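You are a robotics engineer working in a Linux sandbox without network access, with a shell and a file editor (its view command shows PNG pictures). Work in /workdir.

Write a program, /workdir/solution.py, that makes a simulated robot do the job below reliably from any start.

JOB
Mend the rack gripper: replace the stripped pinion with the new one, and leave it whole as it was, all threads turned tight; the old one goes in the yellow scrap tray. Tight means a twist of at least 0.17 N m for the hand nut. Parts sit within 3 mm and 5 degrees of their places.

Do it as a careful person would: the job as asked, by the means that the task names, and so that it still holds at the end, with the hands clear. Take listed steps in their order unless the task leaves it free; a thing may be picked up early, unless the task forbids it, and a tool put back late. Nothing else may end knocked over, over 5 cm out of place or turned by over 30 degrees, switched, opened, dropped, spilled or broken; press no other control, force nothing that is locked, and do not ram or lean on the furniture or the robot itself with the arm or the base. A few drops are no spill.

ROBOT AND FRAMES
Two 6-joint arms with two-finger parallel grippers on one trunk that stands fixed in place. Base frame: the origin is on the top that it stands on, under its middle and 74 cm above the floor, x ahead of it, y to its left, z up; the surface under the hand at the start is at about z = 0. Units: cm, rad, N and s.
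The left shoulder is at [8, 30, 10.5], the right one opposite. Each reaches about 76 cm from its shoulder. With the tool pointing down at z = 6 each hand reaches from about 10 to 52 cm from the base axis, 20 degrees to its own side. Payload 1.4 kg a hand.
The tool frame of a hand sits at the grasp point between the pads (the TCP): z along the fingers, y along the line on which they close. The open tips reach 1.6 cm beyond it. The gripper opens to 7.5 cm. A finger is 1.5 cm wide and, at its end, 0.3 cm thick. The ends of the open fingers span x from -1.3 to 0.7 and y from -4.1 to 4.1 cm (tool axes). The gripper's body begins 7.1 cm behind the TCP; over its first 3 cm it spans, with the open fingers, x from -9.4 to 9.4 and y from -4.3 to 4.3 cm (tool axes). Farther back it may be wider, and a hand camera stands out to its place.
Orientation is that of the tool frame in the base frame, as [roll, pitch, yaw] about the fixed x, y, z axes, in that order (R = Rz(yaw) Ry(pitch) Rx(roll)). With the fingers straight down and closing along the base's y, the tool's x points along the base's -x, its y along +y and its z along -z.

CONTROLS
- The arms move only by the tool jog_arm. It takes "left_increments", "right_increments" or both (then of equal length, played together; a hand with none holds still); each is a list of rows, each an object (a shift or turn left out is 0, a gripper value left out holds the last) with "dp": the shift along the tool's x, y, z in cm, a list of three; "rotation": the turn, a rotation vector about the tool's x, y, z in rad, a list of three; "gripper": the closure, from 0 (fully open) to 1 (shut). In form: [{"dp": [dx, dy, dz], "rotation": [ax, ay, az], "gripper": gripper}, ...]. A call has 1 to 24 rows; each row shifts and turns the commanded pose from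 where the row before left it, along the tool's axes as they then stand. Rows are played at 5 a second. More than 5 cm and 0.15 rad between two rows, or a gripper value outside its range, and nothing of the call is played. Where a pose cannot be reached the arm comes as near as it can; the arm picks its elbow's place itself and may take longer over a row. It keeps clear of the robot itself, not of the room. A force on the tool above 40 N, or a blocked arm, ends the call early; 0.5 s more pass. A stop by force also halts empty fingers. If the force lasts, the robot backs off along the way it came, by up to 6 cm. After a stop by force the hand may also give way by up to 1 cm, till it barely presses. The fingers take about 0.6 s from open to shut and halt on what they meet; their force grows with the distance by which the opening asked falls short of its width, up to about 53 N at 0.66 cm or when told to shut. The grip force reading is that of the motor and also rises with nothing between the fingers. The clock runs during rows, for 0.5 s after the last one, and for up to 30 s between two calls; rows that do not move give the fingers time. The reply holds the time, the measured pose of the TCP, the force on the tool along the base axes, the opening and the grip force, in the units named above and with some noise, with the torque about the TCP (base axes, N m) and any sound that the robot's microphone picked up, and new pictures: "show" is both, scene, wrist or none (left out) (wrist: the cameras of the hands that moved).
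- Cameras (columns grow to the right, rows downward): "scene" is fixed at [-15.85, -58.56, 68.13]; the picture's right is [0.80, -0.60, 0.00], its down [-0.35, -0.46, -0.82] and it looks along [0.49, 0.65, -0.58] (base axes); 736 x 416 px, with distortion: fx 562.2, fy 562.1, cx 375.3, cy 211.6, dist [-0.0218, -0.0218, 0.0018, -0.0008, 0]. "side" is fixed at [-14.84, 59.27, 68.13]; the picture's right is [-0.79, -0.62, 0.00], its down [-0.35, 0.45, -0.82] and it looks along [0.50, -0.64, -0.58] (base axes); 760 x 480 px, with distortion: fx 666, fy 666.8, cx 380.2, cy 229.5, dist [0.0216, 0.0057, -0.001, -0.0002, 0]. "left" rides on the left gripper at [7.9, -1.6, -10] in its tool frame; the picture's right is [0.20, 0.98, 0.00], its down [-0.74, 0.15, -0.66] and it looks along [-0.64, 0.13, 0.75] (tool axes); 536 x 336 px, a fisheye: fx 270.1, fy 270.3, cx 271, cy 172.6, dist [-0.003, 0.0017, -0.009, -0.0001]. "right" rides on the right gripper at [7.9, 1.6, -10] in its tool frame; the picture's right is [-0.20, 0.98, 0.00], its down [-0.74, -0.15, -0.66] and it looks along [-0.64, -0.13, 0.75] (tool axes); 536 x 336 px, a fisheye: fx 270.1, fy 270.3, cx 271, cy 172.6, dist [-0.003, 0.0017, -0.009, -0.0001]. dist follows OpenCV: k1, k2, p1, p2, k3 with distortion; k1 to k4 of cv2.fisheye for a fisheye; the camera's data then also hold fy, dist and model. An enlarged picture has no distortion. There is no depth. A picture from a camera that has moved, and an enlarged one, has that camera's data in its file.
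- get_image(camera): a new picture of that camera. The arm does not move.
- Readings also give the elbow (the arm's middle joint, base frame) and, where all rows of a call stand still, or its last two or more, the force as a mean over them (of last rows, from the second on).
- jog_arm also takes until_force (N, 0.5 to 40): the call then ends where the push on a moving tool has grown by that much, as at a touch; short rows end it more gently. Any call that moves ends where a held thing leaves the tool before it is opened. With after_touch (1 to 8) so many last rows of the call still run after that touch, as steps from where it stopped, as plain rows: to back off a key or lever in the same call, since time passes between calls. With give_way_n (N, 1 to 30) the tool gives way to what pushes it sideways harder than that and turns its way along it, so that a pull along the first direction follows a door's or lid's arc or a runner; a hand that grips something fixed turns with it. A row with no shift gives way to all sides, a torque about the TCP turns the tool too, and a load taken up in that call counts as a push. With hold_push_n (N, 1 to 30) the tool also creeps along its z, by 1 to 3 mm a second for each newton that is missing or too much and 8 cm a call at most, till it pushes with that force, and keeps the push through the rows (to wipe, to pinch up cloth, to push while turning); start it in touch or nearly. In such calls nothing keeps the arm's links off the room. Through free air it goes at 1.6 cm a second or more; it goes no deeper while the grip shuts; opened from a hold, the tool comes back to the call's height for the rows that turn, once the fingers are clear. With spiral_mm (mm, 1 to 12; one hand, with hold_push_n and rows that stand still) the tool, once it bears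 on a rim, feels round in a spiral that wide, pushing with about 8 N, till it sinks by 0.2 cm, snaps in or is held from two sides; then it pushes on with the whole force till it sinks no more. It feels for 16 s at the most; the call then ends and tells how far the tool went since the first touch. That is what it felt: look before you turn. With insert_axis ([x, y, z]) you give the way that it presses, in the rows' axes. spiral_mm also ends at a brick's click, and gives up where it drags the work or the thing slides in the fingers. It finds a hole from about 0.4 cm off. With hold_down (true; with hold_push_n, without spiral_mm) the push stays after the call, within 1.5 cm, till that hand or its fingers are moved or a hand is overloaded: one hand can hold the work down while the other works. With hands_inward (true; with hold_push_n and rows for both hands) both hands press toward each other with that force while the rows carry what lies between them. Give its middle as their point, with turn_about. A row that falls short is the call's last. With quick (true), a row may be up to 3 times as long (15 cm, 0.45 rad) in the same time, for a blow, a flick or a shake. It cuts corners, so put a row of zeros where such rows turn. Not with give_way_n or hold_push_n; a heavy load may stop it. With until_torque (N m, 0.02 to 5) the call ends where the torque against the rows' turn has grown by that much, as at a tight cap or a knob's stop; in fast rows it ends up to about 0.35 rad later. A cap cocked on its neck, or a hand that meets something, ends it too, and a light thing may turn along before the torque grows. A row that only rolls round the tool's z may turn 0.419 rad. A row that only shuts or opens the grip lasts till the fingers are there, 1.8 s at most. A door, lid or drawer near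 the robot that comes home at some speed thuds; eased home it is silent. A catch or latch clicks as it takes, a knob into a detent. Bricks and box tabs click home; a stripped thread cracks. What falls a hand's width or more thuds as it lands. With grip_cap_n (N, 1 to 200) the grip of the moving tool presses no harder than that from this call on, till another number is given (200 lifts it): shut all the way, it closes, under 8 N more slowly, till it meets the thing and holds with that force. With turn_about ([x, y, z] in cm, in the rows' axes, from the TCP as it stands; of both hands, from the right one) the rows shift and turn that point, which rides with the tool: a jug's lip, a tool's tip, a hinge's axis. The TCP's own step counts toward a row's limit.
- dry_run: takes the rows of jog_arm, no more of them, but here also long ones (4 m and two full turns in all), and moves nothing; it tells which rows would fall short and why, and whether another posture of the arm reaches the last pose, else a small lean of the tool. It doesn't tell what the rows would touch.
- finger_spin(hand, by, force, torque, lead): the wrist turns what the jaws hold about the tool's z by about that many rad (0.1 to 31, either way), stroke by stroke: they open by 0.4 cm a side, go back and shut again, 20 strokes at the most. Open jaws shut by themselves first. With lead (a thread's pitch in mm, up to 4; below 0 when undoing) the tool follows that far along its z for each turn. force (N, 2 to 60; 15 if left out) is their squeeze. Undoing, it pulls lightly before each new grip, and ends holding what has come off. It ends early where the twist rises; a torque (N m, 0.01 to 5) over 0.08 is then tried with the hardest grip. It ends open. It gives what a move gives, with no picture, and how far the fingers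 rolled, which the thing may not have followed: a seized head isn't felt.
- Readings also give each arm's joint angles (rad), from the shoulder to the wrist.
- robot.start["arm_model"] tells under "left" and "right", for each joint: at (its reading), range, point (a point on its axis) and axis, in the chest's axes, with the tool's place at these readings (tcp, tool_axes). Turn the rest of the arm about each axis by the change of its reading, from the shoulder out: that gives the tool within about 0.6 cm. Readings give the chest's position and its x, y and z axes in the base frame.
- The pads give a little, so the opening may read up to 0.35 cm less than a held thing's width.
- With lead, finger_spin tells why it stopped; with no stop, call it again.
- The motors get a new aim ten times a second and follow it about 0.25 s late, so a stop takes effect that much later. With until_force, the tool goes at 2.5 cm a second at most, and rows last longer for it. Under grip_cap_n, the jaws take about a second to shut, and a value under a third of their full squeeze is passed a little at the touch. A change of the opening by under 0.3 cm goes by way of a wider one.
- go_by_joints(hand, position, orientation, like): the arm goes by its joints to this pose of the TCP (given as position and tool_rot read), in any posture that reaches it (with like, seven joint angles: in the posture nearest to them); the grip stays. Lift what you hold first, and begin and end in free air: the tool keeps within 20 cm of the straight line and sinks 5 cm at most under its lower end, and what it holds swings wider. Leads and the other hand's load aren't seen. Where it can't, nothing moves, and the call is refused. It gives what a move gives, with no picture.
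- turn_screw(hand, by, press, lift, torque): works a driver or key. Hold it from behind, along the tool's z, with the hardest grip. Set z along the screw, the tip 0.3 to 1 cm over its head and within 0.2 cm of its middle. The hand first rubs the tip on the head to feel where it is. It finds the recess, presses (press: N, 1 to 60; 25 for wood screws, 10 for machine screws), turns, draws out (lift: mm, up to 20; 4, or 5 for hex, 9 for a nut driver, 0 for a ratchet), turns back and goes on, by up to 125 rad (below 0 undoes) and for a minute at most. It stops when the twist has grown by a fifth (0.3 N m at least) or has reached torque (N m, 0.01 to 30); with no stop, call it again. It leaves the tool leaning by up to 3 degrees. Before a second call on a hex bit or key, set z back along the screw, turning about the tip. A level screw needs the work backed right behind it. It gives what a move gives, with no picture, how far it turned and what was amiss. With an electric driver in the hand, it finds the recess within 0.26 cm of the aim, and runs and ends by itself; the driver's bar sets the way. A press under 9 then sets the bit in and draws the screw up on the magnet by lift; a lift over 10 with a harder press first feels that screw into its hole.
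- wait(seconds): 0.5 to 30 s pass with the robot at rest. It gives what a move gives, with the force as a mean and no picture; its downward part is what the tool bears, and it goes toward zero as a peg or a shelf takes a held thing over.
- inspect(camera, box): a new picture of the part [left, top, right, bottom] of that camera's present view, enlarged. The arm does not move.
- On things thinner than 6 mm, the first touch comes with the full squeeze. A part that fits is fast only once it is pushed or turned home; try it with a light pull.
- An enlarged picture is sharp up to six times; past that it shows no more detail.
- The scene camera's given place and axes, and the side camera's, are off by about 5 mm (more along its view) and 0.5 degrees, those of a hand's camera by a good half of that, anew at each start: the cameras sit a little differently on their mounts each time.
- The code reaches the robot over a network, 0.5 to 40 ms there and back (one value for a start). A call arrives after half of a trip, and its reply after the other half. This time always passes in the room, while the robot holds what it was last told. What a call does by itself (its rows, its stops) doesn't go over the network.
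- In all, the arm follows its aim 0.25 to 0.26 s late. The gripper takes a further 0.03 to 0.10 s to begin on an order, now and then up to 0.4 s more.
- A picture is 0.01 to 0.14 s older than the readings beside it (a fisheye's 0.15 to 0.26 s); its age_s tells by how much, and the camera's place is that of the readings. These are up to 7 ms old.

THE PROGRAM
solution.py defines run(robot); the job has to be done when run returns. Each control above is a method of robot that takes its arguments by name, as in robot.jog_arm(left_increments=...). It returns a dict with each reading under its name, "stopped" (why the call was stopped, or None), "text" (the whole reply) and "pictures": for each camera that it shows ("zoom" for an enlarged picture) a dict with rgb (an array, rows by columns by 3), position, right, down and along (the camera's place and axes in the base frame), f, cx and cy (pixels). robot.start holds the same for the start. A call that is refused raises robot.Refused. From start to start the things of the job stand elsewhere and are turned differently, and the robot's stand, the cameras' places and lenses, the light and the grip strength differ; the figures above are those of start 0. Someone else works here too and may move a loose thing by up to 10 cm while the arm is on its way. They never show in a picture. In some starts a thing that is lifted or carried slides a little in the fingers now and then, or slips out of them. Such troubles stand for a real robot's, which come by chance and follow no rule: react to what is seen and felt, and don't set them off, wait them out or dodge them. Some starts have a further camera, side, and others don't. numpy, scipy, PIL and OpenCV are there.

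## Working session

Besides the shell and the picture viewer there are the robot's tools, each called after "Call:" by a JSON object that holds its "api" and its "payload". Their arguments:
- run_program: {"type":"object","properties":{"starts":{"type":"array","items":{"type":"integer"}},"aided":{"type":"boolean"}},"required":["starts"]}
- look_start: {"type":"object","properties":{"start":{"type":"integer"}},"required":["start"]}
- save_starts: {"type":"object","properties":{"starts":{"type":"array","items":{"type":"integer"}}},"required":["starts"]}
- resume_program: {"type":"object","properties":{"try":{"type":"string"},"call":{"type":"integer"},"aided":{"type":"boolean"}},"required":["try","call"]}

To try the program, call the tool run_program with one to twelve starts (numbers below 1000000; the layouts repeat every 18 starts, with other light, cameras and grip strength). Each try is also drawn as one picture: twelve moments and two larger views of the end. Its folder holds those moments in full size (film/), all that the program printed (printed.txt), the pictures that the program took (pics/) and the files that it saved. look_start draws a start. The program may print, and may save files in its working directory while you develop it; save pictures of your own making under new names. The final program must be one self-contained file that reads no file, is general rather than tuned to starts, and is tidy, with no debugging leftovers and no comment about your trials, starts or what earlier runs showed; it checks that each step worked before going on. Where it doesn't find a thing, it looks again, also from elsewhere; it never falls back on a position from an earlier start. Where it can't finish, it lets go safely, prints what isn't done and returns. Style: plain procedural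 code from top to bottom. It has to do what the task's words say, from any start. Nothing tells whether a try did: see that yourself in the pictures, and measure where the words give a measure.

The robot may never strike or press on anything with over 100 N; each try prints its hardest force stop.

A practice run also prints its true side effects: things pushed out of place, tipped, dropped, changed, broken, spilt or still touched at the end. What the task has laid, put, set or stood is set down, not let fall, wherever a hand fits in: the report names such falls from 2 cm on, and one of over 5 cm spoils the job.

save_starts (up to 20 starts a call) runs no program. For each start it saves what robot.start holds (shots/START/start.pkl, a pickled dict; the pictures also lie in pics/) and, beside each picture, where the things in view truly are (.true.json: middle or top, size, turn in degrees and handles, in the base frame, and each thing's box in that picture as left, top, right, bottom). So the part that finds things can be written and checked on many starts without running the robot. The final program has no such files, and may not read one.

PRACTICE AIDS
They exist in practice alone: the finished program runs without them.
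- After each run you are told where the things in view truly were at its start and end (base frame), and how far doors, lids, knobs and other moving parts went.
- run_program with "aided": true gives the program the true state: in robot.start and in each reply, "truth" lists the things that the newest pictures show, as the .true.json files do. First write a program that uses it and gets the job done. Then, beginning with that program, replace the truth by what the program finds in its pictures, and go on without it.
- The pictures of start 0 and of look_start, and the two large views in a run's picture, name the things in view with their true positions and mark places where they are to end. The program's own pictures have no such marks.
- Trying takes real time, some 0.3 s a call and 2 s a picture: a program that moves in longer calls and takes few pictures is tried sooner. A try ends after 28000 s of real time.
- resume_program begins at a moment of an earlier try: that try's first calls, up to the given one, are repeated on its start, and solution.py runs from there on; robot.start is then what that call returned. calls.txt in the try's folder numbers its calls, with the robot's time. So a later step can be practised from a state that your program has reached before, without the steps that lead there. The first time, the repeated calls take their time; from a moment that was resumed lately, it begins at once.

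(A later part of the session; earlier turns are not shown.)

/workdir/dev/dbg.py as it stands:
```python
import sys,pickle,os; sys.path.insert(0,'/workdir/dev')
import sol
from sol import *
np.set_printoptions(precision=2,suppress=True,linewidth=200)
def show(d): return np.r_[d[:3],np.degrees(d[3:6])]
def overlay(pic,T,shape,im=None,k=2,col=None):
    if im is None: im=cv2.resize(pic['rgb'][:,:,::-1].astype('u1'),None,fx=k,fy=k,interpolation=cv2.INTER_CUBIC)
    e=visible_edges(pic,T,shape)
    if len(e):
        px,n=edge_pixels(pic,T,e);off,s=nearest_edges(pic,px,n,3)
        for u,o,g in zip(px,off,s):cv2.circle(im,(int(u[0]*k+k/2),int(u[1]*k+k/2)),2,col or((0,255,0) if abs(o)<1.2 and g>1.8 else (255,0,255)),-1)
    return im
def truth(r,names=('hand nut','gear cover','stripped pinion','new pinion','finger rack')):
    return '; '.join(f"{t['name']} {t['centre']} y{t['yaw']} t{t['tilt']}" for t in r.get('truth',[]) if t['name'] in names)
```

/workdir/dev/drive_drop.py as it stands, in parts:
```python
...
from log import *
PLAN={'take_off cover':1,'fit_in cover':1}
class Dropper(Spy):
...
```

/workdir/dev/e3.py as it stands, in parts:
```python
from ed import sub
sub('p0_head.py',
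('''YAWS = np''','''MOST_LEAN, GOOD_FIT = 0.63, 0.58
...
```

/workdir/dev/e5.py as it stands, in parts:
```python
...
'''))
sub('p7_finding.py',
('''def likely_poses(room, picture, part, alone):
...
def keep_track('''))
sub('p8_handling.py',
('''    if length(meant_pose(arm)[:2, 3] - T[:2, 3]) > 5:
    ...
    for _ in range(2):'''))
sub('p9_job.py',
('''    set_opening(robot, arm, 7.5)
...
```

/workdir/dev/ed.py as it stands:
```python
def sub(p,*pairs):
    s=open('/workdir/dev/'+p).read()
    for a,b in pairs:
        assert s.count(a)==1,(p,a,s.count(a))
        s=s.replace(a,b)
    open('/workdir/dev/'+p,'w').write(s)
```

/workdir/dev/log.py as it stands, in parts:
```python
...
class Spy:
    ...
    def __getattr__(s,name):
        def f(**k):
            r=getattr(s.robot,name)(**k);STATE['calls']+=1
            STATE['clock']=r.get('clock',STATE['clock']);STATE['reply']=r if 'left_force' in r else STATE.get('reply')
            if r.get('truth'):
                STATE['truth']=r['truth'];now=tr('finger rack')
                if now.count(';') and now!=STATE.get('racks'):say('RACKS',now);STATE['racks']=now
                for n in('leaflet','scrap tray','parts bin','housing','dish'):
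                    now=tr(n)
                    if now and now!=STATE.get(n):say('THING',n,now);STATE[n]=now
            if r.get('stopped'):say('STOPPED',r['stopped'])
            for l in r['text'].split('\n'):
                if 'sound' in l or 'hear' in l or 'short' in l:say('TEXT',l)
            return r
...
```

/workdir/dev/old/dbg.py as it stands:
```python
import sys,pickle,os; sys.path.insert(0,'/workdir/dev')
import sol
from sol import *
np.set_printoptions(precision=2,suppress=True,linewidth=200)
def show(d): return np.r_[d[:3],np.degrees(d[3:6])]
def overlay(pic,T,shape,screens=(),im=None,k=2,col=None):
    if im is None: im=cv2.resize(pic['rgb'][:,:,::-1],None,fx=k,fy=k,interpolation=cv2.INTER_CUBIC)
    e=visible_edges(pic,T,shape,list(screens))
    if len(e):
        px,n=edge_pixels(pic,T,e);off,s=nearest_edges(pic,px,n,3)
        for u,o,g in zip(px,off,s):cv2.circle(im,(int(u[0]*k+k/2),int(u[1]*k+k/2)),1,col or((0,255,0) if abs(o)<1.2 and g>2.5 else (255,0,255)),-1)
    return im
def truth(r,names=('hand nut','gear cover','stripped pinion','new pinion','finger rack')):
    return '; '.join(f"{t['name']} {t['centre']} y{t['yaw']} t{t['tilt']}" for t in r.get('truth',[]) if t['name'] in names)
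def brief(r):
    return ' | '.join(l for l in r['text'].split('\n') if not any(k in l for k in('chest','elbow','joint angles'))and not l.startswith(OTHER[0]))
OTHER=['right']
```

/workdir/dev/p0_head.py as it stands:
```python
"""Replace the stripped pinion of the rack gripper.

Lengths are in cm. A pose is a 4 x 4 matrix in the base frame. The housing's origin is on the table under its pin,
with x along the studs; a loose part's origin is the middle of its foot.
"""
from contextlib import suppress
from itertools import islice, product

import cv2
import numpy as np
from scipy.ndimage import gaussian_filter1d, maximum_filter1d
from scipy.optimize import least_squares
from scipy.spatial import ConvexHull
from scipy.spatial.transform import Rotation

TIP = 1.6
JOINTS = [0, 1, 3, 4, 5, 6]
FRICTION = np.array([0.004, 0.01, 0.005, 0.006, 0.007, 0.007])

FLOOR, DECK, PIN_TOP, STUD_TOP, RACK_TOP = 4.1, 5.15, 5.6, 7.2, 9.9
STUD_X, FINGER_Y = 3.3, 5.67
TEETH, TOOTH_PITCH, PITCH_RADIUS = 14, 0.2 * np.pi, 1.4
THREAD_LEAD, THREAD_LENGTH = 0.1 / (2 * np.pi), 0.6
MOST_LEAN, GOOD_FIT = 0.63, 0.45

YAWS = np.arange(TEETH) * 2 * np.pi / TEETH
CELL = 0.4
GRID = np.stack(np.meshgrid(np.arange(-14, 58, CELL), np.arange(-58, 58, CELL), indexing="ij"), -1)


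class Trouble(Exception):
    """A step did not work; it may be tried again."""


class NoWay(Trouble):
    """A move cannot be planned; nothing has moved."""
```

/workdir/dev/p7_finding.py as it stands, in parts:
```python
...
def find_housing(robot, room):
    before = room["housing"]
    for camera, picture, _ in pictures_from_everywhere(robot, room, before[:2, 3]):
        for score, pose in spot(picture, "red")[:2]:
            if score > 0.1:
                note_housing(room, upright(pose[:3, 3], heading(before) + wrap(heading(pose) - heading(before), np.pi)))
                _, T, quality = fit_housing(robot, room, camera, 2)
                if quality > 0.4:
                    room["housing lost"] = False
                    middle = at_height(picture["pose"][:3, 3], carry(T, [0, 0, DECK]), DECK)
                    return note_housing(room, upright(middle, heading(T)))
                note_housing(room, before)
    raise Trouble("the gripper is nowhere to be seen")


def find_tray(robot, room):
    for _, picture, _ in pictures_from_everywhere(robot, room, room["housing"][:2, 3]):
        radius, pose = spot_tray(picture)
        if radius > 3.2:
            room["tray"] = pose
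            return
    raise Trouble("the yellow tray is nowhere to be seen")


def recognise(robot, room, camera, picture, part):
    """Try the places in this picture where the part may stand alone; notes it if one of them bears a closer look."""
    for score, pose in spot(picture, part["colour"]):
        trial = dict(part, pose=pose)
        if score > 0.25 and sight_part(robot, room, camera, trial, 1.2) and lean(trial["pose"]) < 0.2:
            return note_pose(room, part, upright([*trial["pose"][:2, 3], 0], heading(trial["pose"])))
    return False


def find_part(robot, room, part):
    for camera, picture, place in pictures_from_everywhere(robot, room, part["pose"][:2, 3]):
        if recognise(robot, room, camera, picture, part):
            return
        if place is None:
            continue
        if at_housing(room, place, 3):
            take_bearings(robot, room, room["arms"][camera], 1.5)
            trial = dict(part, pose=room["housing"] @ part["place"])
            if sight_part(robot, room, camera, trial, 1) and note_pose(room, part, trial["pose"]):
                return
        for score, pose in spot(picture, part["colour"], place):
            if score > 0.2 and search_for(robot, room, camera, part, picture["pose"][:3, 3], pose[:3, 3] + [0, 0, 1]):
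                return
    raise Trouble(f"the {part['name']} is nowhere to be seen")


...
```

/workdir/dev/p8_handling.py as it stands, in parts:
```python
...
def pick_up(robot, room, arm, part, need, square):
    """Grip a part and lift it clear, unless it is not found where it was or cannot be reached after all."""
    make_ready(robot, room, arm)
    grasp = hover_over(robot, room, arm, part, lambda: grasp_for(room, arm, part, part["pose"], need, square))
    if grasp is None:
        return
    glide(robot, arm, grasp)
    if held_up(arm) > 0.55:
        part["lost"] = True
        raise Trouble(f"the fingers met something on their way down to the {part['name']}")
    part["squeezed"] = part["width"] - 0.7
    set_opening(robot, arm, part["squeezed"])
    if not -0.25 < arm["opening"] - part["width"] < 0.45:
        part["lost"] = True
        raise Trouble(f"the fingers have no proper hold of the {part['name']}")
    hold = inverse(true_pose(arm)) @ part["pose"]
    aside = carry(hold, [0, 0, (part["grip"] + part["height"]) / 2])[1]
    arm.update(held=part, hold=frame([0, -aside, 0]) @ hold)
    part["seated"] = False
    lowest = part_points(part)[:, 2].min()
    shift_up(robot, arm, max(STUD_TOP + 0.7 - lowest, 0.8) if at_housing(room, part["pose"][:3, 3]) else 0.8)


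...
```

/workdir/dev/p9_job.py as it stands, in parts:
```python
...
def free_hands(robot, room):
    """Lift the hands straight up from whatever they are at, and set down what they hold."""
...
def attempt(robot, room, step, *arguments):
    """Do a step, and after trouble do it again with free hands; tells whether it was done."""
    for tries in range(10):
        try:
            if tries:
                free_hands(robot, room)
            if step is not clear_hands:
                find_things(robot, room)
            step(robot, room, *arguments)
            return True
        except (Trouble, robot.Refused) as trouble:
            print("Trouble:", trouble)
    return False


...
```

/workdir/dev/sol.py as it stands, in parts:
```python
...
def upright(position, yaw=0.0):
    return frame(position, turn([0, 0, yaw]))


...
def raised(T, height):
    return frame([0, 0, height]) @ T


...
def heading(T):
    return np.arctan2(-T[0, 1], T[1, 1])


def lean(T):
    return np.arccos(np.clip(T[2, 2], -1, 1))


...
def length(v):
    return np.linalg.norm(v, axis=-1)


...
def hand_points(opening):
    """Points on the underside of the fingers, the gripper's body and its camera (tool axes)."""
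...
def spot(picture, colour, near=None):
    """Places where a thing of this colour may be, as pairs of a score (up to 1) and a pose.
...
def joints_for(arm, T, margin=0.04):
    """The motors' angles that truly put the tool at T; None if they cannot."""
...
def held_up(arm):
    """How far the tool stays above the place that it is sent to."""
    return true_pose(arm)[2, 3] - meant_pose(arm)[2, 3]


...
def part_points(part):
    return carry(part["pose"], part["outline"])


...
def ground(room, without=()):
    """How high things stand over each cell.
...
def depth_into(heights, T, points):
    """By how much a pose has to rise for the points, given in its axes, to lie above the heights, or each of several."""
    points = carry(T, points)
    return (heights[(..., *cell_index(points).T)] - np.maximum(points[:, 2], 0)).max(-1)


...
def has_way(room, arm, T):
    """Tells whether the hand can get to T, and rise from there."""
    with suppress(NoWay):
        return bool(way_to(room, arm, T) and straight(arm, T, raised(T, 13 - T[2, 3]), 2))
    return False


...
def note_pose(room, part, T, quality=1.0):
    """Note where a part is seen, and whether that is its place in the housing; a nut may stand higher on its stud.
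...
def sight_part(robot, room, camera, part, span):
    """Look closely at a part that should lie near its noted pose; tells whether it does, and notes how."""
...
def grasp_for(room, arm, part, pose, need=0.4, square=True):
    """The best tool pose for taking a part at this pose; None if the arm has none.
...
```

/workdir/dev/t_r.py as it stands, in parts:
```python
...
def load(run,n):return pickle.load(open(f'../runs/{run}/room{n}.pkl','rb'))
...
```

```bash
cd /workdir/dev; cat > /tmp/m.py <<'E'
import sys; sys.path.insert(0,'/workdir/dev')
from dbg import *
room=pickle.load(open('/workdir/runs/024_start14/room288.pkl','rb'));p=room['parts'][2];p['lost']=False;arm=room['arms']['left']
print(p['pose'],room['housing'][:3,3])
BP=sol.best_pose
def bp(room,arm,choices,part,need):
    h=ground(room,[part]);pts=np.r_[hand_points(part["gape"]), np.linspace([2.5, 0, -1.5], arm["mount"][:3, 3], 8)]
    r=sorted([(depth_into(h,T,pts),c,k) for k,(c,T) in enumerate(choices)]);print(len(choices))
    for d,c,k in r[:6]:
        T=choices[k][1];print('%.2f cost %.1f'%(d,c),T[:3,3],'yaw %.0f lean %.0f'%(np.degrees(heading(T)),180-np.degrees(lean(T))),joints_for(arm,T) is not None,has_way(room,arm,raised(T,2)))
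    return BP(room,arm,choices,part,need)
sol.best_pose=bp
print(grasp_for(room,arm,p,p['pose'],-3,False))
im=cv2.applyColorMap(np.clip(np.sqrt(ground(room))*60,0,255).astype('u1')[::-1,::-1],cv2.COLORMAP_TURBO);cv2.imwrite('/workdir/v/a.png',cv2.resize(im,None,fx=3,fy=3,interpolation=0))
E
python3 /tmp/m.py; cat > t_spot2.py <<'E'
from dbg import *
import glob,re
R=[]
for d in sorted(glob.glob('/workdir/runs/02[01]_*')):
    t=open(d+'/log.txt').read()
    if '!!!!!' in t:continue
    a=int(re.search(r'^\s*(\d+).*===== take_off cover',t,re.M)[1]);b=int(re.search(r'^\s*(\d+).*===== fit_in new',t,re.M)[1])
    room=pickle.load(open(f'{d}/room{a}.pkl','rb'));C=room['parts'][2]['pose']
    for f in glob.glob(d+'/t*.pkl'):
        n=int(f.split('/t')[-1][:-4])
        if not a<n<b:continue
        p=pickle.load(open(f,'rb'))
        if p.get('model')=='fisheye':continue
        s=spot(p,'tinted');hit=[x[0] for x in s if length(x[1][:2,3]-C[:2,3])<2.5]
        R.append('%.2f/%.2f'%(hit[0] if hit else 0,max(x[0] for x in s if length(x[1][:2,3]-C[:2,3])>2.5)))
print(*R)
E
python3 t_spot2.py
```

```text
[[ 0.94 -0.33  0.   31.06]
 [ 0.33  0.94  0.   19.58]
 [ 0.    0.    1.    0.  ]
 [ 0.    0.    0.    1.  ]] [29.66  9.81  0.  ]
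90
4.92 cost 2.2 [33.71 20.51  1.79] yaw -161 lean 9 False True
5.00 cost 0.0 [31.06 19.58  1.75] yaw 19 lean 0 True True
5.00 cost 0.5 [32.29 20.01  1.75] yaw 19 lean 0 True True
5.00 cost 1.0 [33.52 20.44  1.75] yaw 19 lean 0 True True
5.00 cost 1.0 [33.52 20.44  1.75] yaw -161 lean 0 False True
5.05 cost 1.1 [31.25 19.65  1.77] yaw 19 lean 9 True True
None
0.49/0.40 0.71/0.31 0.59/0.53 0.00/0.64 0.69/0.39 0.44/0.32 0.50/0.65 0.70/0.29 0.67/0.67 0.00/0.51 0.00/0.31 0.00/0.48 0.44/0.43 0.45/0.32 0.59/0.55 0.56/0.66 0.60/0.55 0.00/0.60
```

```bash
cd /workdir/dev; python3 - <<'E'
import sys; sys.path.insert(0,'/workdir/dev')
from ed import sub
sub('p7_finding.py',('''        if score > 0.25 and sight_part(robot, room, camera, trial, 1.2) and lean(trial["pose"]) < 0.2:
            return note_pose(room, part, upright([*trial["pose"][:2, 3], 0], heading(trial["pose"])))
''','''        if score > 0.25 and sight_part(robot, room, camera, trial, 1.2):
            lowest = part_points(trial)[:, 2].min()
            if lean(trial["pose"]) < 0.25 and abs(lowest) < 3.5:
                return note_pose(room, part, raised(trial["pose"], -lowest))
'''),('raise Trouble("the gripper is nowhere','raise Unseen("the gripper is nowhere'),('raise Trouble("the yellow tray is nowhere','raise Unseen("the yellow tray is nowhere'),
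('raise Trouble(f"the {part[\'name\']} is nowhere','raise Unseen(f"the {part[\'name\']} is nowhere'))
sub('p0_head.py',('''    """A move cannot be planned; nothing has moved."""
''','''    """A move cannot be planned; nothing has moved."""


class Unseen(Trouble):
    """A thing was looked for from everywhere, in vain."""
'''))
sub('p9_job.py',('''    for tries in range(10):
        try:
            if tries:
                free_hands(robot, room)
            if step is not clear_hands:
''','''    troubles = []
    while len(troubles) < 10 and troubles.count(Unseen) < 2:
        try:
            if troubles:
                free_hands(robot, room)
            if step not in (free_hands, clear_hands):
'''),('''            print("Trouble:", trouble)
''','''            print("Trouble:", trouble)
            troubles.append(type(trouble))
'''))
sub('p8_handling.py',('''    if held_up(arm) > 0.55:
        part["lost"] = True
''','''    if held_up(arm) > 0.55:
        for other in room["parts"]:
            other["lost"] |= other is part or not other["seated"] and length(other["pose"][:2, 3] - grasp[:2, 3]) < 7
'''))
sub('log.py',("r=getattr(s.robot,name)(**k);STATE['calls']+=1","assert STATE['calls']<850 and time.time()-T0<4500,'capped'\n            r=getattr(s.robot,name)(**k);STATE['calls']+=1"))
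s=open('drive_drop.py').read().replace("PLAN={'take_off cover':1,'fit_in cover':1}","PLAN={'take_off near nut':.4,'take_off far nut':.5,'scrap stripped pinion':.6,'fit_in new pinion':.6,'fit_nut far nut':.5,'fit_nut near nut':.4}");open('drive_drop.py','w').write(s)
E
bash build.sh; cp drive_drop.py ../solution.py; grep -E "=====" ../runs/024_start6/log.txt | tail -1;  grep -E "=====" ../runs/024_start17/log.txt | tail -1; grep -E "=====" ../runs/024_start2/log.txt | tail -1
```

```text
363   722 ===== clear_hands  real 1738
726  1875 ===== clear_hands  real 3705
3794  8028 ===== clear_hands  real 18317
```

Call:
{"api": "run_program", "payload": {"starts": [1,5,9,13,15,16,20,21,22,24,32,35], "aided": true}}

```text
start 1: the program ran to its end; ended at 185 s after 140 calls; force stops 0; side effects: none; picture: runs/025_start1/film.png
truly, at the start (base frame, cm): finger rack middle [24.7, -3.2, 7.0], turned -90.0 degrees; finger rack middle [23.3, -6.8, 7.0], turned 90.0 degrees; new pinion middle [35.0, -2.5, 1.2], turned -37.0 degrees; gear cover middle [24.0, -5.0, 5.6], turned -90.0 degrees; hand nut middle [20.7, -5.0, 6.6], turned -90.0 degrees; hand nut middle [27.3, -5.0, 6.6], turned -90.0 degrees; stripped pinion middle [24.0, -5.0, 5.3], turned -90.0 degrees; yellow scrap tray top [30.2, -26.9, 0.4], turned -94.0 degrees; scrap tray middle [30.2, -26.9, 1.5], turned -94.0 degrees; steel parts dish middle [58.0, 45.0, 2.1], turned -90.0 degrees; leaflet middle [53.7, -4.2, 13.3], turned -88.0 degrees; gripper housing middle [24.0, -5.0, 3.6], turned -90.0 degrees; parts bin middle [57.0, -57.0, 6.3], turned -94.0 degrees
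truly, at the end (base frame, cm): finger rack middle [24.7, -3.2, 7.0], turned -90.0 degrees; finger rack middle [23.3, -6.8, 7.0], turned 90.0 degrees; new pinion middle [35.0, -2.5, 1.2], turned -37.0 degrees; gear cover middle [24.0, -5.0, 5.6], turned -90.0 degrees; hand nut middle [0.9, -4.8, 0.7], turned 116.0 degrees; hand nut middle [27.3, -5.0, 6.6], turned -90.0 degrees; stripped pinion middle [24.0, -5.0, 5.3], turned -90.0 degrees; yellow scrap tray top [30.2, -26.9, 0.4], turned -94.0 degrees; scrap tray middle [30.2, -26.9, 1.5], turned -94.0 degrees; gripper housing middle [24.0, -5.0, 3.6], turned -90.0 degrees; steel parts dish middle [58.0, 45.0, 2.1], turned -90.0 degrees; leaflet middle [53.7, -4.2, 13.3], turned -88.0 degrees; parts bin middle [57.0, -57.0, 6.3], turned -94.0 degrees
Trouble: the near nut slipped out of the fingers
Trouble: neither hand can get at the near nut
Trouble: neither hand can get at the near nut
Trouble: neither hand can get at the near nut
Trouble: neither hand can get at the near nut
Trouble: neither hand can get at the near nut
Trouble: neither hand can get at the near nut
Trouble: neither hand can get at the near nut
Trouble: neither hand can get at the near nut
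Trouble: neither hand can get at the near nut
Not done: take off the near nut, take off the far nut, take off the cover, scrap the stripped pinion, fit the new pinion, fit the cover, screw on the far nut, screw on the near nut, leave the racks as they were

start 5: the program ran to its end; ended at 958 s after 535 calls; force stops 0; side effects: none; picture: runs/025_start5/film.png
truly, at the start (base frame, cm): finger rack middle [24.7, -3.2, 7.0], turned -90.0 degrees; finger rack middle [23.3, -6.8, 7.0], turned 90.0 degrees; new pinion middle [14.3, 14.0, 1.2], turned 67.0 degrees; gear cover middle [24.0, -5.0, 5.6], turned -90.0 degrees; hand nut middle [20.7, -5.0, 6.6], turned -90.0 degrees; hand nut middle [27.3, -5.0, 6.6], turned -90.0 degrees; stripped pinion middle [24.0, -5.0, 5.3], turned -90.0 degrees; yellow scrap tray top [23.6, -35.0, 0.4], turned -120.0 degrees; scrap tray middle [23.6, -35.0, 1.5], turned -120.0 degrees; steel parts dish middle [58.0, 45.0, 2.1], turned -90.0 degrees; leaflet middle [57.2, -5.3, 13.3], turned -92.0 degrees; gripper housing middle [24.0, -5.0, 3.6], turned -90.0 degrees; parts bin middle [57.0, -57.0, 6.3], turned -94.0 degrees
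truly, at the end (base frame, cm): finger rack middle [24.7, -3.2, 7.0], turned -90.0 degrees; finger rack middle [23.3, -6.9, 7.0], turned 90.0 degrees; new pinion middle [24.0, -5.0, 5.3], turned 119.0 degrees; gear cover middle [24.1, -5.1, 5.6], turned -90.0 degrees; hand nut middle [20.7, -5.0, 6.6], turned 100.0 degrees; hand nut middle [27.3, -5.0, 6.6], turned -105.0 degrees; stripped pinion middle [24.0, -35.3, 1.6], turned -89.0 degrees; yellow scrap tray top [23.6, -35.0, 0.4], turned -120.0 degrees; scrap tray middle [23.6, -35.0, 1.5], turned -120.0 degrees; gripper housing middle [24.0, -5.0, 3.6], turned -90.0 degrees; steel parts dish middle [58.0, 45.0, 2.1], turned -90.0 degrees; leaflet middle [57.2, -5.3, 13.3], turned -92.0 degrees; parts bin middle [57.0, -57.0, 6.3], turned -94.0 degrees
Trouble: the near nut slipped out of the fingers
Trouble: the right arm did not get there: stopped in row 6 (right hand): the held thing left the tool; the commanded pose is now the measured one
Trouble: the right arm did not get there: stopped in row 9 (right hand): the held thing left the tool; the commanded pose is now the measured one
Trouble: the far nut slipped out of the fingers
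Trouble: the stripped pinion slipped out of the fingers
Trouble: the new pinion slipped out of the fingers
Done.

start 9: the program ran to its end; ended at 465 s after 232 calls; force stops 0; side effects: none; picture: runs/025_start9/film.png
truly, at the start (base frame, cm): finger rack middle [29.7, -13.2, 7.0], turned -90.0 degrees; finger rack middle [28.3, -16.8, 7.0], turned 90.0 degrees; new pinion middle [17.3, 0.5, 1.2], turned 137.0 degrees; gear cover middle [29.0, -15.0, 5.6], turned -90.0 degrees; hand nut middle [25.7, -15.0, 6.6], turned -90.0 degrees; hand nut middle [32.3, -15.0, 6.6], turned -90.0 degrees; stripped pinion middle [29.0, -15.0, 5.3], turned -90.0 degrees; yellow scrap tray top [17.5, -39.6, 0.4], turned -103.0 degrees; leaflet middle [55.5, -16.8, 13.3], turned -84.0 degrees; gripper housing middle [29.0, -15.0, 3.6], turned -90.0 degrees; steel parts dish middle [63.0, 35.0, 2.1], turned -90.0 degrees; scrap tray middle [17.5, -39.6, 1.5], turned -103.0 degrees; parts bin middle [62.0, -67.0, 6.3], turned -94.0 degrees
truly, at the end (base frame, cm): finger rack middle [29.7, -13.2, 7.0], turned -90.0 degrees; finger rack middle [28.3, -16.8, 7.0], turned 90.0 degrees; new pinion middle [17.3, 0.5, 1.2], turned 137.0 degrees; gear cover middle [29.0, -15.0, 5.6], turned -90.0 degrees; hand nut middle [19.4, -11.4, 0.7], turned -45.0 degrees; hand nut middle [26.8, -15.1, 7.1], turned 116.0 degrees; stripped pinion middle [29.0, -15.0, 5.3], turned -90.0 degrees; yellow scrap tray top [17.5, -39.6, 0.4], turned -103.0 degrees; scrap tray middle [17.5, -39.6, 1.5], turned -103.0 degrees; gripper housing middle [29.0, -15.0, 3.6], turned -90.0 degrees; leaflet middle [55.5, -16.8, 13.3], turned -84.0 degrees; steel parts dish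 middle [63.0, 35.0, 2.1], turned -90.0 degrees
no side camera
Trouble: the far nut slipped out of the fingers
Trouble: the far nut is nowhere to be seen
Trouble: the far nut is nowhere to be seen
Not done: take off the far nut, take off the cover, scrap the stripped pinion, fit the new pinion, fit the cover, screw on the far nut, screw on the near nut, leave the racks as they were

start 13: the program ran to its end; ended at 648 s after 302 calls; force stops 0; side effects: none; picture: runs/025_start13/film.png
truly, at the start (base frame, cm): finger rack middle [29.7, 6.8, 7.0], turned -90.0 degrees; finger rack middle [28.3, 3.2, 7.0], turned 90.0 degrees; new pinion middle [29.1, 23.7, 1.2], turned -11.0 degrees; gear cover middle [29.0, 5.0, 5.6], turned -90.0 degrees; hand nut middle [25.7, 5.0, 6.6], turned -90.0 degrees; hand nut middle [32.3, 5.0, 6.6], turned -90.0 degrees; stripped pinion middle [29.0, 5.0, 5.3], turned -90.0 degrees; yellow scrap tray top [18.9, -17.3, 0.4], turned -75.0 degrees; scrap tray middle [18.9, -17.3, 1.5], turned -75.0 degrees; gripper housing middle [29.0, 5.0, 3.6], turned -90.0 degrees; parts bin middle [62.0, -47.0, 6.3], turned -94.0 degrees; leaflet middle [62.6, -2.1, 13.3], turned -88.0 degrees; steel parts dish middle [63.0, 55.0, 2.1], turned -90.0 degrees
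truly, at the end (base frame, cm): finger rack middle [29.7, 6.8, 7.0], turned -90.0 degrees; finger rack middle [28.3, 3.2, 7.0], turned 90.0 degrees; new pinion middle [29.1, 23.7, 1.2], turned -11.0 degrees; gear cover middle [14.9, 13.1, 0.4], turned -90.0 degrees; hand nut middle [19.4, 5.3, 0.7], turned 73.0 degrees; hand nut middle [19.4, 0.0, 0.7], turned -29.0 degrees; stripped pinion middle [29.4, 4.1, 6.0], turned -47.0 degrees; yellow scrap tray top [18.9, -17.3, 0.4], turned -75.0 degrees; scrap tray middle [18.9, -17.3, 1.5], turned -75.0 degrees; gripper housing middle [29.0, 5.0, 3.6], turned -90.0 degrees; parts bin middle [62.0, -47.0, 6.3], turned -94.0 degrees
no side camera
Trouble: the stripped pinion slipped out of the fingers
Trouble: the stripped pinion is nowhere to be seen
Trouble: the stripped pinion is nowhere to be seen
Not done: scrap the stripped pinion, fit the new pinion, fit the cover, screw on the far nut, screw on the near nut, leave the racks as they were

start 15: the program ran to its end; ended at 916 s after 481 calls; force stops 0; side effects: none; picture: runs/025_start15/film.png
truly, at the start (base frame, cm): finger rack middle [24.7, 6.8, 7.0], turned -90.0 degrees; finger rack middle [23.3, 3.2, 7.0], turned 90.0 degrees; new pinion middle [10.5, 3.8, 1.2], turned -121.0 degrees; gear cover middle [24.0, 5.0, 5.6], turned -90.0 degrees; hand nut middle [20.7, 5.0, 6.6], turned -90.0 degrees; hand nut middle [27.3, 5.0, 6.6], turned -90.0 degrees; stripped pinion middle [24.0, 5.0, 5.3], turned -90.0 degrees; yellow scrap tray top [15.7, -12.6, 0.4], turned -64.0 degrees; leaflet middle [50.2, 14.3, 13.3], turned -99.0 degrees; parts bin middle [57.0, -47.0, 6.3], turned -94.0 degrees; gripper housing middle [24.0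, 5.0, 3.6], turned -90.0 degrees; scrap tray middle [15.7, -12.6, 1.5], turned -64.0 degrees; steel parts dish middle [58.0, 55.0, 2.1], turned -90.0 degrees
truly, at the end (base frame, cm): finger rack middle [24.7, 6.9, 7.0], turned -90.0 degrees; finger rack middle [23.3, 3.2, 7.0], turned 90.0 degrees; new pinion middle [24.0, 5.0, 5.3], turned -139.0 degrees; gear cover middle [24.1, 5.0, 5.6], turned -90.0 degrees; hand nut middle [20.7, 5.0, 6.6], turned -83.0 degrees; hand nut middle [27.3, 5.0, 6.6], turned 146.0 degrees; stripped pinion middle [17.0, -11.3, 1.6], turned -63.0 degrees; yellow scrap tray top [15.7, -12.6, 0.4], turned -64.0 degrees; scrap tray middle [15.7, -12.6, 1.5], turned -64.0 degrees; gripper housing middle [24.0, 5.0, 3.6], turned -90.0 degrees; leaflet middle [50.2, 14.3, 13.3], turned -99.0 degrees; parts bin middle [57.0, -47.0, 6.3], turned -94.0 degrees; steel parts dish middle [58.0, 55.0, 2.1], turned -90.0 degrees
Trouble: the near nut slipped out of the fingers
Trouble: the stripped pinion slipped out of the fingers
Trouble: the new pinion slipped out of the fingers
Trouble: the near nut slipped out of the fingers
Done.

start 16: the program ran to its end; ended at 812 s after 539 calls; force stops 0; side effects: grp worn was dropped, not set down; picture: runs/025_start16/film.png
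truly, at the start (base frame, cm): finger rack middle [29.7, -3.2, 7.0], turned -90.0 degrees; finger rack middle [28.3, -6.8, 7.0], turned 90.0 degrees; new pinion middle [36.8, 10.1, 1.2], turned -26.0 degrees; gear cover middle [29.0, -5.0, 5.6], turned -90.0 degrees; hand nut middle [25.7, -5.0, 6.6], turned -90.0 degrees; hand nut middle [32.3, -5.0, 6.6], turned -90.0 degrees; stripped pinion middle [29.0, -5.0, 5.3], turned -90.0 degrees; yellow scrap tray top [38.4, -30.8, 0.4], turned -77.0 degrees; scrap tray middle [38.4, -30.8, 1.5], turned -77.0 degrees; gripper housing middle [29.0, -5.0, 3.6], turned -90.0 degrees; steel parts dish middle [63.0, 45.0, 2.1], turned -90.0 degrees; leaflet middle [56.7, 1.5, 13.3], turned -74.0 degrees; parts bin middle [62.0, -57.0, 6.3], turned -94.0 degrees
truly, at the end (base frame, cm): finger rack middle [29.7, -3.2, 7.0], turned -90.0 degrees; finger rack middle [28.3, -6.8, 7.0], turned 90.0 degrees; new pinion middle [36.8, 10.1, 1.2], turned -26.0 degrees; gear cover middle [24.1, -21.5, 0.4], turned -90.0 degrees; hand nut middle [19.5, -5.0, 0.7], turned -89.0 degrees; hand nut middle [19.9, -10.1, 0.7], turned 115.0 degrees; stripped pinion middle [33.7, -17.7, 1.1], turned -33.0 degrees; yellow scrap tray top [38.4, -30.8, 0.4], turned -77.0 degrees; scrap tray middle [38.4, -30.8, 1.5], turned -77.0 degrees; gripper housing middle [29.0, -5.0, 3.6], turned -90.0 degrees; steel parts dish middle [63.0, 45.0, 2.1], turned -90.0 degrees; leaflet middle [56.7, 1.5, 13.3], turned -74.0 degrees
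Trouble: the far nut slipped out of the fingers
Trouble: the stripped pinion slipped out of the fingers
Trouble: the stripped pinion is nowhere to be seen
Trouble: the stripped pinion is nowhere to be seen
Not done: scrap the stripped pinion, fit the new pinion, fit the cover, screw on the far nut, screw on the near nut, leave the racks as they were

start 20: the program ran to its end; ended at 937 s after 521 calls; force stops 0; side effects: none; picture: runs/025_start20/film.png
truly, at the start (base frame, cm): finger rack middle [29.7, 6.8, 7.0], turned -90.0 degrees; finger rack middle [28.3, 3.2, 7.0], turned 90.0 degrees; new pinion middle [18.5, 20.0, 1.2], turned -143.0 degrees; gear cover middle [29.0, 5.0, 5.6], turned -90.0 degrees; hand nut middle [25.7, 5.0, 6.6], turned -90.0 degrees; hand nut middle [32.3, 5.0, 6.6], turned -90.0 degrees; stripped pinion middle [29.0, 5.0, 5.3], turned -90.0 degrees; yellow scrap tray top [16.7, -17.2, 0.4], turned -67.0 degrees; gripper housing middle [29.0, 5.0, 3.6], turned -90.0 degrees; scrap tray middle [16.7, -17.2, 1.5], turned -67.0 degrees; parts bin middle [62.0, -47.0, 6.3], turned -94.0 degrees; leaflet middle [51.1, -1.7, 13.3], turned -93.0 degrees; steel parts dish middle [63.0, 55.0, 2.1], turned -90.0 degrees
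truly, at the end (base frame, cm): finger rack middle [29.7, 6.7, 7.0], turned -90.0 degrees; finger rack middle [28.3, 3.2, 7.0], turned 90.0 degrees; new pinion middle [16.4, 23.4, 1.2], turned -125.0 degrees; gear cover middle [31.9, 21.2, 0.4], turned -90.0 degrees; hand nut middle [19.9, 1.7, 0.7], turned 83.0 degrees; hand nut middle [20.0, 7.0, 0.7], turned -82.0 degrees; stripped pinion middle [17.2, -17.5, 1.6], turned -93.0 degrees; yellow scrap tray top [16.7, -17.2, 0.4], turned -67.0 degrees; scrap tray middle [16.7, -17.2, 1.5], turned -67.0 degrees; gripper housing middle [29.0, 5.0, 3.6], turned -90.0 degrees; leaflet middle [51.1, -1.7, 13.3], turned -93.0 degrees; parts bin middle [62.0, -47.0, 6.3], turned -94.0 degrees
Trouble: the far nut slipped out of the fingers
Trouble: the new pinion slipped out of the fingers
Trouble: neither hand can get at the new pinion
Trouble: neither hand can get at the new pinion
Trouble: neither hand can get at the new pinion
Trouble: neither hand can get at the new pinion
Trouble: neither hand can get at the new pinion
Trouble: neither hand can get at the new pinion
Trouble: neither hand can get at the new pinion
Trouble: neither hand can get at the new pinion
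Trouble: neither hand can get at the new pinion
Not done: fit the new pinion, fit the cover, screw on the far nut, screw on the near nut, leave the racks as they were

start 21: the program ran to its end; ended at 831 s after 418 calls; force stops 0; side effects: none; picture: runs/025_start21/film.png
truly, at the start (base frame, cm): finger rack middle [24.7, 1.8, 7.0], turned -90.0 degrees; finger rack middle [23.3, -1.8, 7.0], turned 90.0 degrees; new pinion middle [0.7, 19.0, 1.2], turned 170.0 degrees; gear cover middle [24.0, 0.0, 5.6], turned -90.0 degrees; hand nut middle [20.7, 0.0, 6.6], turned -90.0 degrees; hand nut middle [27.3, 0.0, 6.6], turned -90.0 degrees; stripped pinion middle [24.0, 0.0, 5.3], turned -90.0 degrees; yellow scrap tray top [18.4, -20.3, 0.4], turned -79.0 degrees; scrap tray middle [18.4, -20.3, 1.5], turned -79.0 degrees; leaflet middle [46.1, -11.8, 13.3], turned -90.0 degrees; steel parts dish middle [58.0, 50.0, 2.1], turned -90.0 degrees; gripper housing middle [24.0, 0.0, 3.6], turned -90.0 degrees; parts bin middle [57.0, -52.0, 6.3], turned -94.0 degrees
truly, at the end (base frame, cm): finger rack middle [24.7, 2.0, 7.0], turned -90.0 degrees; finger rack middle [23.3, -1.8, 7.0], turned 90.0 degrees; new pinion middle [24.0, 0.1, 5.3], turned -161.0 degrees; gear cover middle [24.1, 0.1, 5.6], turned -90.0 degrees; hand nut middle [20.7, 0.0, 6.6], turned -73.0 degrees; hand nut middle [27.3, 0.0, 6.6], turned -74.0 degrees; stripped pinion middle [18.7, -20.4, 1.6], turned -115.0 degrees; yellow scrap tray top [18.3, -20.3, 0.4], turned -79.0 degrees; scrap tray middle [18.3, -20.3, 1.5], turned -79.0 degrees; leaflet middle [46.1, -11.8, 13.3], turned -90.0 degrees; gripper housing middle [24.0, 0.0, 3.6], turned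 -90.0 degrees; steel parts dish middle [58.0, 50.0, 2.1], turned -90.0 degrees; parts bin middle [57.0, -52.0, 6.3], turned -94.0 degrees
Trouble: the new pinion slipped out of the fingers
Trouble: the far nut slipped out of the fingers
Done.

start 22: the program ran to its end; ended at 902 s after 464 calls; force stops 0; side effects: none; picture: runs/025_start22/film.png
truly, at the start (base frame, cm): finger rack middle [29.7, 6.8, 7.0], turned -90.0 degrees; finger rack middle [28.3, 3.2, 7.0], turned 90.0 degrees; new pinion middle [33.2, 19.6, 1.2], turned -124.0 degrees; gear cover middle [29.0, 5.0, 5.6], turned -90.0 degrees; hand nut middle [25.7, 5.0, 6.6], turned -90.0 degrees; hand nut middle [32.3, 5.0, 6.6], turned -90.0 degrees; stripped pinion middle [29.0, 5.0, 5.3], turned -90.0 degrees; yellow scrap tray top [21.6, -21.1, 0.4], turned -100.0 degrees; scrap tray middle [21.6, -21.1, 1.5], turned -100.0 degrees; gripper housing middle [29.0, 5.0, 3.6], turned -90.0 degrees; parts bin middle [62.0, -47.0, 6.3], turned -94.0 degrees; leaflet middle [55.9, -0.2, 13.3], turned -96.0 degrees; steel parts dish middle [63.0, 55.0, 2.1], turned -90.0 degrees
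truly, at the end (base frame, cm): finger rack middle [29.7, 7.0, 7.0], turned -90.0 degrees; finger rack middle [28.3, 3.2, 7.0], turned 90.0 degrees; new pinion middle [29.0, 5.1, 5.3], turned -86.0 degrees; gear cover middle [29.1, 5.1, 5.6], turned -90.0 degrees; hand nut middle [28.5, 9.1, 4.9], turned 109.0 degrees; hand nut middle [32.3, 5.0, 6.6], turned -34.0 degrees; stripped pinion middle [22.2, -21.2, 1.6], turned -90.0 degrees; yellow scrap tray top [21.6, -21.1, 0.4], turned -100.0 degrees; scrap tray middle [21.6, -21.1, 1.5], turned -100.0 degrees; gripper housing middle [29.0, 5.0, 3.6], turned -90.0 degrees; parts bin middle [62.0, -47.0, 6.3], turned -94.0 degrees; leaflet middle [55.9, -0.2, 13.3], turned -96.0 degrees
no side camera
Trouble: the near nut slipped out of the fingers
Trouble: the stripped pinion slipped out of the fingers
Trouble: the near nut slipped out of the fingers
Trouble: the fingers have no proper hold of the near nut
Trouble: the fingers have no proper hold of the near nut
Trouble: the fingers have no proper hold of the near nut
Trouble: the fingers have no proper hold of the near nut
Trouble: the fingers have no proper hold of the near nut
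Trouble: the fingers have no proper hold of the near nut
Trouble: the fingers have no proper hold of the near nut
Trouble: the fingers have no proper hold of the near nut
Trouble: the fingers have no proper hold of the near nut
Not done: screw on the near nut, leave the racks as they were

start 24: the program ran to its end; ended at 1004 s after 554 calls; force stops 0; side effects: none; picture: runs/025_start24/film.png
truly, at the start (base frame, cm): finger rack middle [29.7, 16.8, 7.0], turned -90.0 degrees; finger rack middle [28.3, 13.2, 7.0], turned 90.0 degrees; new pinion middle [26.7, 33.3, 1.2], turned 23.0 degrees; gear cover middle [29.0, 15.0, 5.6], turned -90.0 degrees; hand nut middle [25.7, 15.0, 6.6], turned -90.0 degrees; hand nut middle [32.3, 15.0, 6.6], turned -90.0 degrees; stripped pinion middle [29.0, 15.0, 5.3], turned -90.0 degrees; yellow scrap tray top [16.8, -7.8, 0.4], turned -120.0 degrees; gripper housing middle [29.0, 15.0, 3.6], turned -90.0 degrees; parts bin middle [62.0, -37.0, 6.3], turned -94.0 degrees; leaflet middle [60.2, 6.6, 13.3], turned -87.0 degrees; scrap tray middle [16.8, -7.8, 1.5], turned -120.0 degrees; steel parts dish middle [63.0, 65.0, 2.1], turned -90.0 degrees
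truly, at the end (base frame, cm): finger rack middle [29.7, 16.8, 7.0], turned -90.0 degrees; finger rack middle [28.3, 13.3, 7.0], turned 90.0 degrees; new pinion middle [29.1, 15.0, 5.3], turned -67.0 degrees; gear cover middle [29.1, 15.0, 5.6], turned -90.0 degrees; hand nut middle [25.7, 15.0, 6.6], turned -42.0 degrees; hand nut middle [32.3, 15.0, 6.6], turned -121.0 degrees; stripped pinion middle [17.2, -8.4, 1.6], turned 37.0 degrees; yellow scrap tray top [16.8, -7.8, 0.4], turned -120.0 degrees; gripper housing middle [29.0, 15.0, 3.6], turned -90.0 degrees; scrap tray middle [16.8, -7.8, 1.5], turned -120.0 degrees; parts bin middle [62.0, -37.0, 6.3], turned -94.0 degrees; leaflet middle [60.2, 6.6, 13.3], turned -87.0 degrees
Trouble: the near nut slipped out of the fingers
Trouble: the stripped pinion slipped out of the fingers
Trouble: the new pinion slipped out of the fingers
Trouble: the far nut slipped out of the fingers
Done.

start 32: the program ran to its end; ended at 865 s after 503 calls; force stops 0; side effects: none; picture: runs/025_start32/film.png
truly, at the start (base frame, cm): finger rack middle [29.7, 11.8, 7.0], turned -90.0 degrees; finger rack middle [28.3, 8.2, 7.0], turned 90.0 degrees; new pinion middle [13.8, 10.0, 1.2], turned 110.0 degrees; gear cover middle [29.0, 10.0, 5.6], turned -90.0 degrees; hand nut middle [25.7, 10.0, 6.6], turned -90.0 degrees; hand nut middle [32.3, 10.0, 6.6], turned -90.0 degrees; stripped pinion middle [29.0, 10.0, 5.3], turned -90.0 degrees; yellow scrap tray top [24.0, -15.8, 0.4], turned -126.0 degrees; leaflet middle [48.2, 15.8, 13.3], turned -84.0 degrees; gripper housing middle [29.0, 10.0, 3.6], turned -90.0 degrees; scrap tray middle [24.0, -15.8, 1.5], turned -126.0 degrees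; parts bin middle [62.0, -42.0, 6.3], turned -94.0 degrees
truly, at the end (base frame, cm): 
no side camera
Trouble: the near nut slipped out of the fingers
Trouble: the far nut slipped out of the fingers
Trouble: the new pinion slipped out of the fingers
Trouble: the far nut slipped out of the fingers
Trouble: the far nut slipped out of the fingers
Trouble: the fingers have no proper hold of the far nut
Trouble: the fingers have no proper hold of the far nut
Trouble: the fingers have no proper hold of the far nut
Trouble: the fingers have no proper hold of the far nut
Trouble: the fingers have no proper hold of the far nut
Trouble: the fingers have no proper hold of the far nut
Trouble: the fingers have no proper hold of the far nut
Trouble: the fingers have no proper hold of the far nut
Not done: screw on the far nut, screw on the near nut, leave the racks as they were

start 35: the program ran to its end; ended at 277 s after 126 calls; force stops 0; side effects: grp nut1 is still touched; picture: runs/025_start35/film.png
truly, at the start (base frame, cm): finger rack middle [24.7, 11.8, 7.0], turned -90.0 degrees; finger rack middle [23.3, 8.2, 7.0], turned 90.0 degrees; new pinion middle [8.9, 0.6, 1.2], turned -100.0 degrees; gear cover middle [24.0, 10.0, 5.6], turned -90.0 degrees; hand nut middle [20.7, 10.0, 6.6], turned -90.0 degrees; hand nut middle [27.3, 10.0, 6.6], turned -90.0 degrees; stripped pinion middle [24.0, 10.0, 5.3], turned -90.0 degrees; yellow scrap tray top [20.9, -12.0, 0.4], turned -125.0 degrees; parts bin middle [57.0, -42.0, 6.3], turned -94.0 degrees; gripper housing middle [24.0, 10.0, 3.6], turned -90.0 degrees; scrap tray middle [20.9, -12.0, 1.5], turned -125.0 degrees; leaflet middle [51.2, 1.6, 13.3], turned -75.0 degrees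; steel parts dish middle [58.0, 60.0, 2.1], turned -90.0 degrees
truly, at the end (base frame, cm): finger rack middle [24.7, 11.8, 7.0], turned -90.0 degrees; finger rack middle [23.3, 8.2, 7.0], turned 90.0 degrees; new pinion middle [8.4, 0.3, 1.2], turned -102.0 degrees; gear cover middle [24.0, 10.0, 5.6], turned -90.0 degrees; hand nut middle [14.5, 9.9, 0.7], turned 134.0 degrees; hand nut middle [25.9, 30.7, 13.7], turned 72.0 degrees; stripped pinion middle [24.0, 10.0, 5.3], turned -90.0 degrees; yellow scrap tray top [20.9, -12.0, 0.4], turned -125.0 degrees; gripper housing middle [24.0, 10.0, 3.6], turned -90.0 degrees; scrap tray middle [20.9, -12.0, 1.5], turned -125.0 degrees; parts bin middle [57.0, -42.0, 6.3], turned -94.0 degrees; leaflet middle [51.2, 1.6, 13.3], turned -75.0 degrees
Trouble: the far nut slipped out of the fingers
Trouble: the left hand cannot bring the far nut to its place
Trouble: the left hand cannot bring the far nut to its place
Trouble: the left hand cannot bring the far nut to its place
Trouble: the left hand cannot bring the far nut to its place
Trouble: the left hand cannot bring the far nut to its place
Trouble: the left hand cannot bring the far nut to its place
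Trouble: the left hand cannot bring the far nut to its place
Trouble: the left hand cannot bring the far nut to its place
Trouble: the left hand cannot bring the far nut to its place
Trouble: the left hand cannot bring the far nut to its place
Trouble: the left hand cannot bring the far nut to its place
Trouble: the left hand cannot bring the far nut to its place
Trouble: the left hand cannot bring the far nut to its place
Trouble: the left hand cannot bring the far nut to its place
Trouble: the left hand cannot bring the far nut to its place
Trouble: the left hand cannot bring the far nut to its place
Trouble: the left hand cannot bring the far nut to its place
Trouble: the left hand cannot bring the far nut to its place
Trouble: the left hand cannot bring the far nut to its place
Not done: take off the far nut, take off the cover, scrap the stripped pinion, fit the new pinion, fit the cover, screw on the far nut, screw on the near nut, leave the racks as they were
```

```bash
cd /workdir; ls; ls dev; wc -l dev/p*.py dev/sol.py; ls runs | tail -30
```

```text
dev
mont.py
pics
runs
shots
solution.py
start0
summ.py
v
__pycache__
base.py
build.sh
core.py
dbg.py
drive_drop.py
drive_full.py
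drive_mix.py
e1.py
e2.py
e3.py
e4.py
e5.py
ed.py
exp.py
fake.py
fitdims.py
log.py
multifit.py
old
p0_head.py
p1_geometry.py
p2_shapes.py
p3_vision.py
p4_arms.py
p5_ways.py
p6_looking.py
p7_finding.py
p8_handling.py
p9_job.py
pk.py
poses13.pkl
rect.py
sol.py
st.py
t1.py
t2.py
t3.py
t4.py
t5.py
t_clear.py
t_cov.py
t_gr.py
t_h.py
t_map.py
t_nut.py
t_pole.py
t_q.py
t_q2.py
t_q3.py
t_q4.py
t_q5.py
t_q6.py
t_r.py
t_see.py
t_spot.py
t_spot2.py
t_srch.py
t_stage.py
t_veil.py
tr.sh
    42 dev/p0_head.py
   129 dev/p1_geometry.py
    93 dev/p2_shapes.py
   230 dev/p3_vision.py
   167 dev/p4_arms.py
   204 dev/p5_ways.py
   257 dev/p6_looking.py
   105 dev/p7_finding.py
   356 dev/p8_handling.py
   180 dev/p9_job.py
     6 dev/pk.py
  1763 dev/sol.py
  3532 total
023_start15
023_start17
023_start3
023_start5
023_start7
023_start9
024_start0
024_start10
024_start11
024_start12
024_start14
024_start17
024_start2
024_start3
024_start4
024_start6
024_start7
024_start8
025_start1
025_start13
025_start15
025_start16
025_start20
025_start21
025_start22
025_start24
025_start32
025_start35
025_start5
025_start9
```

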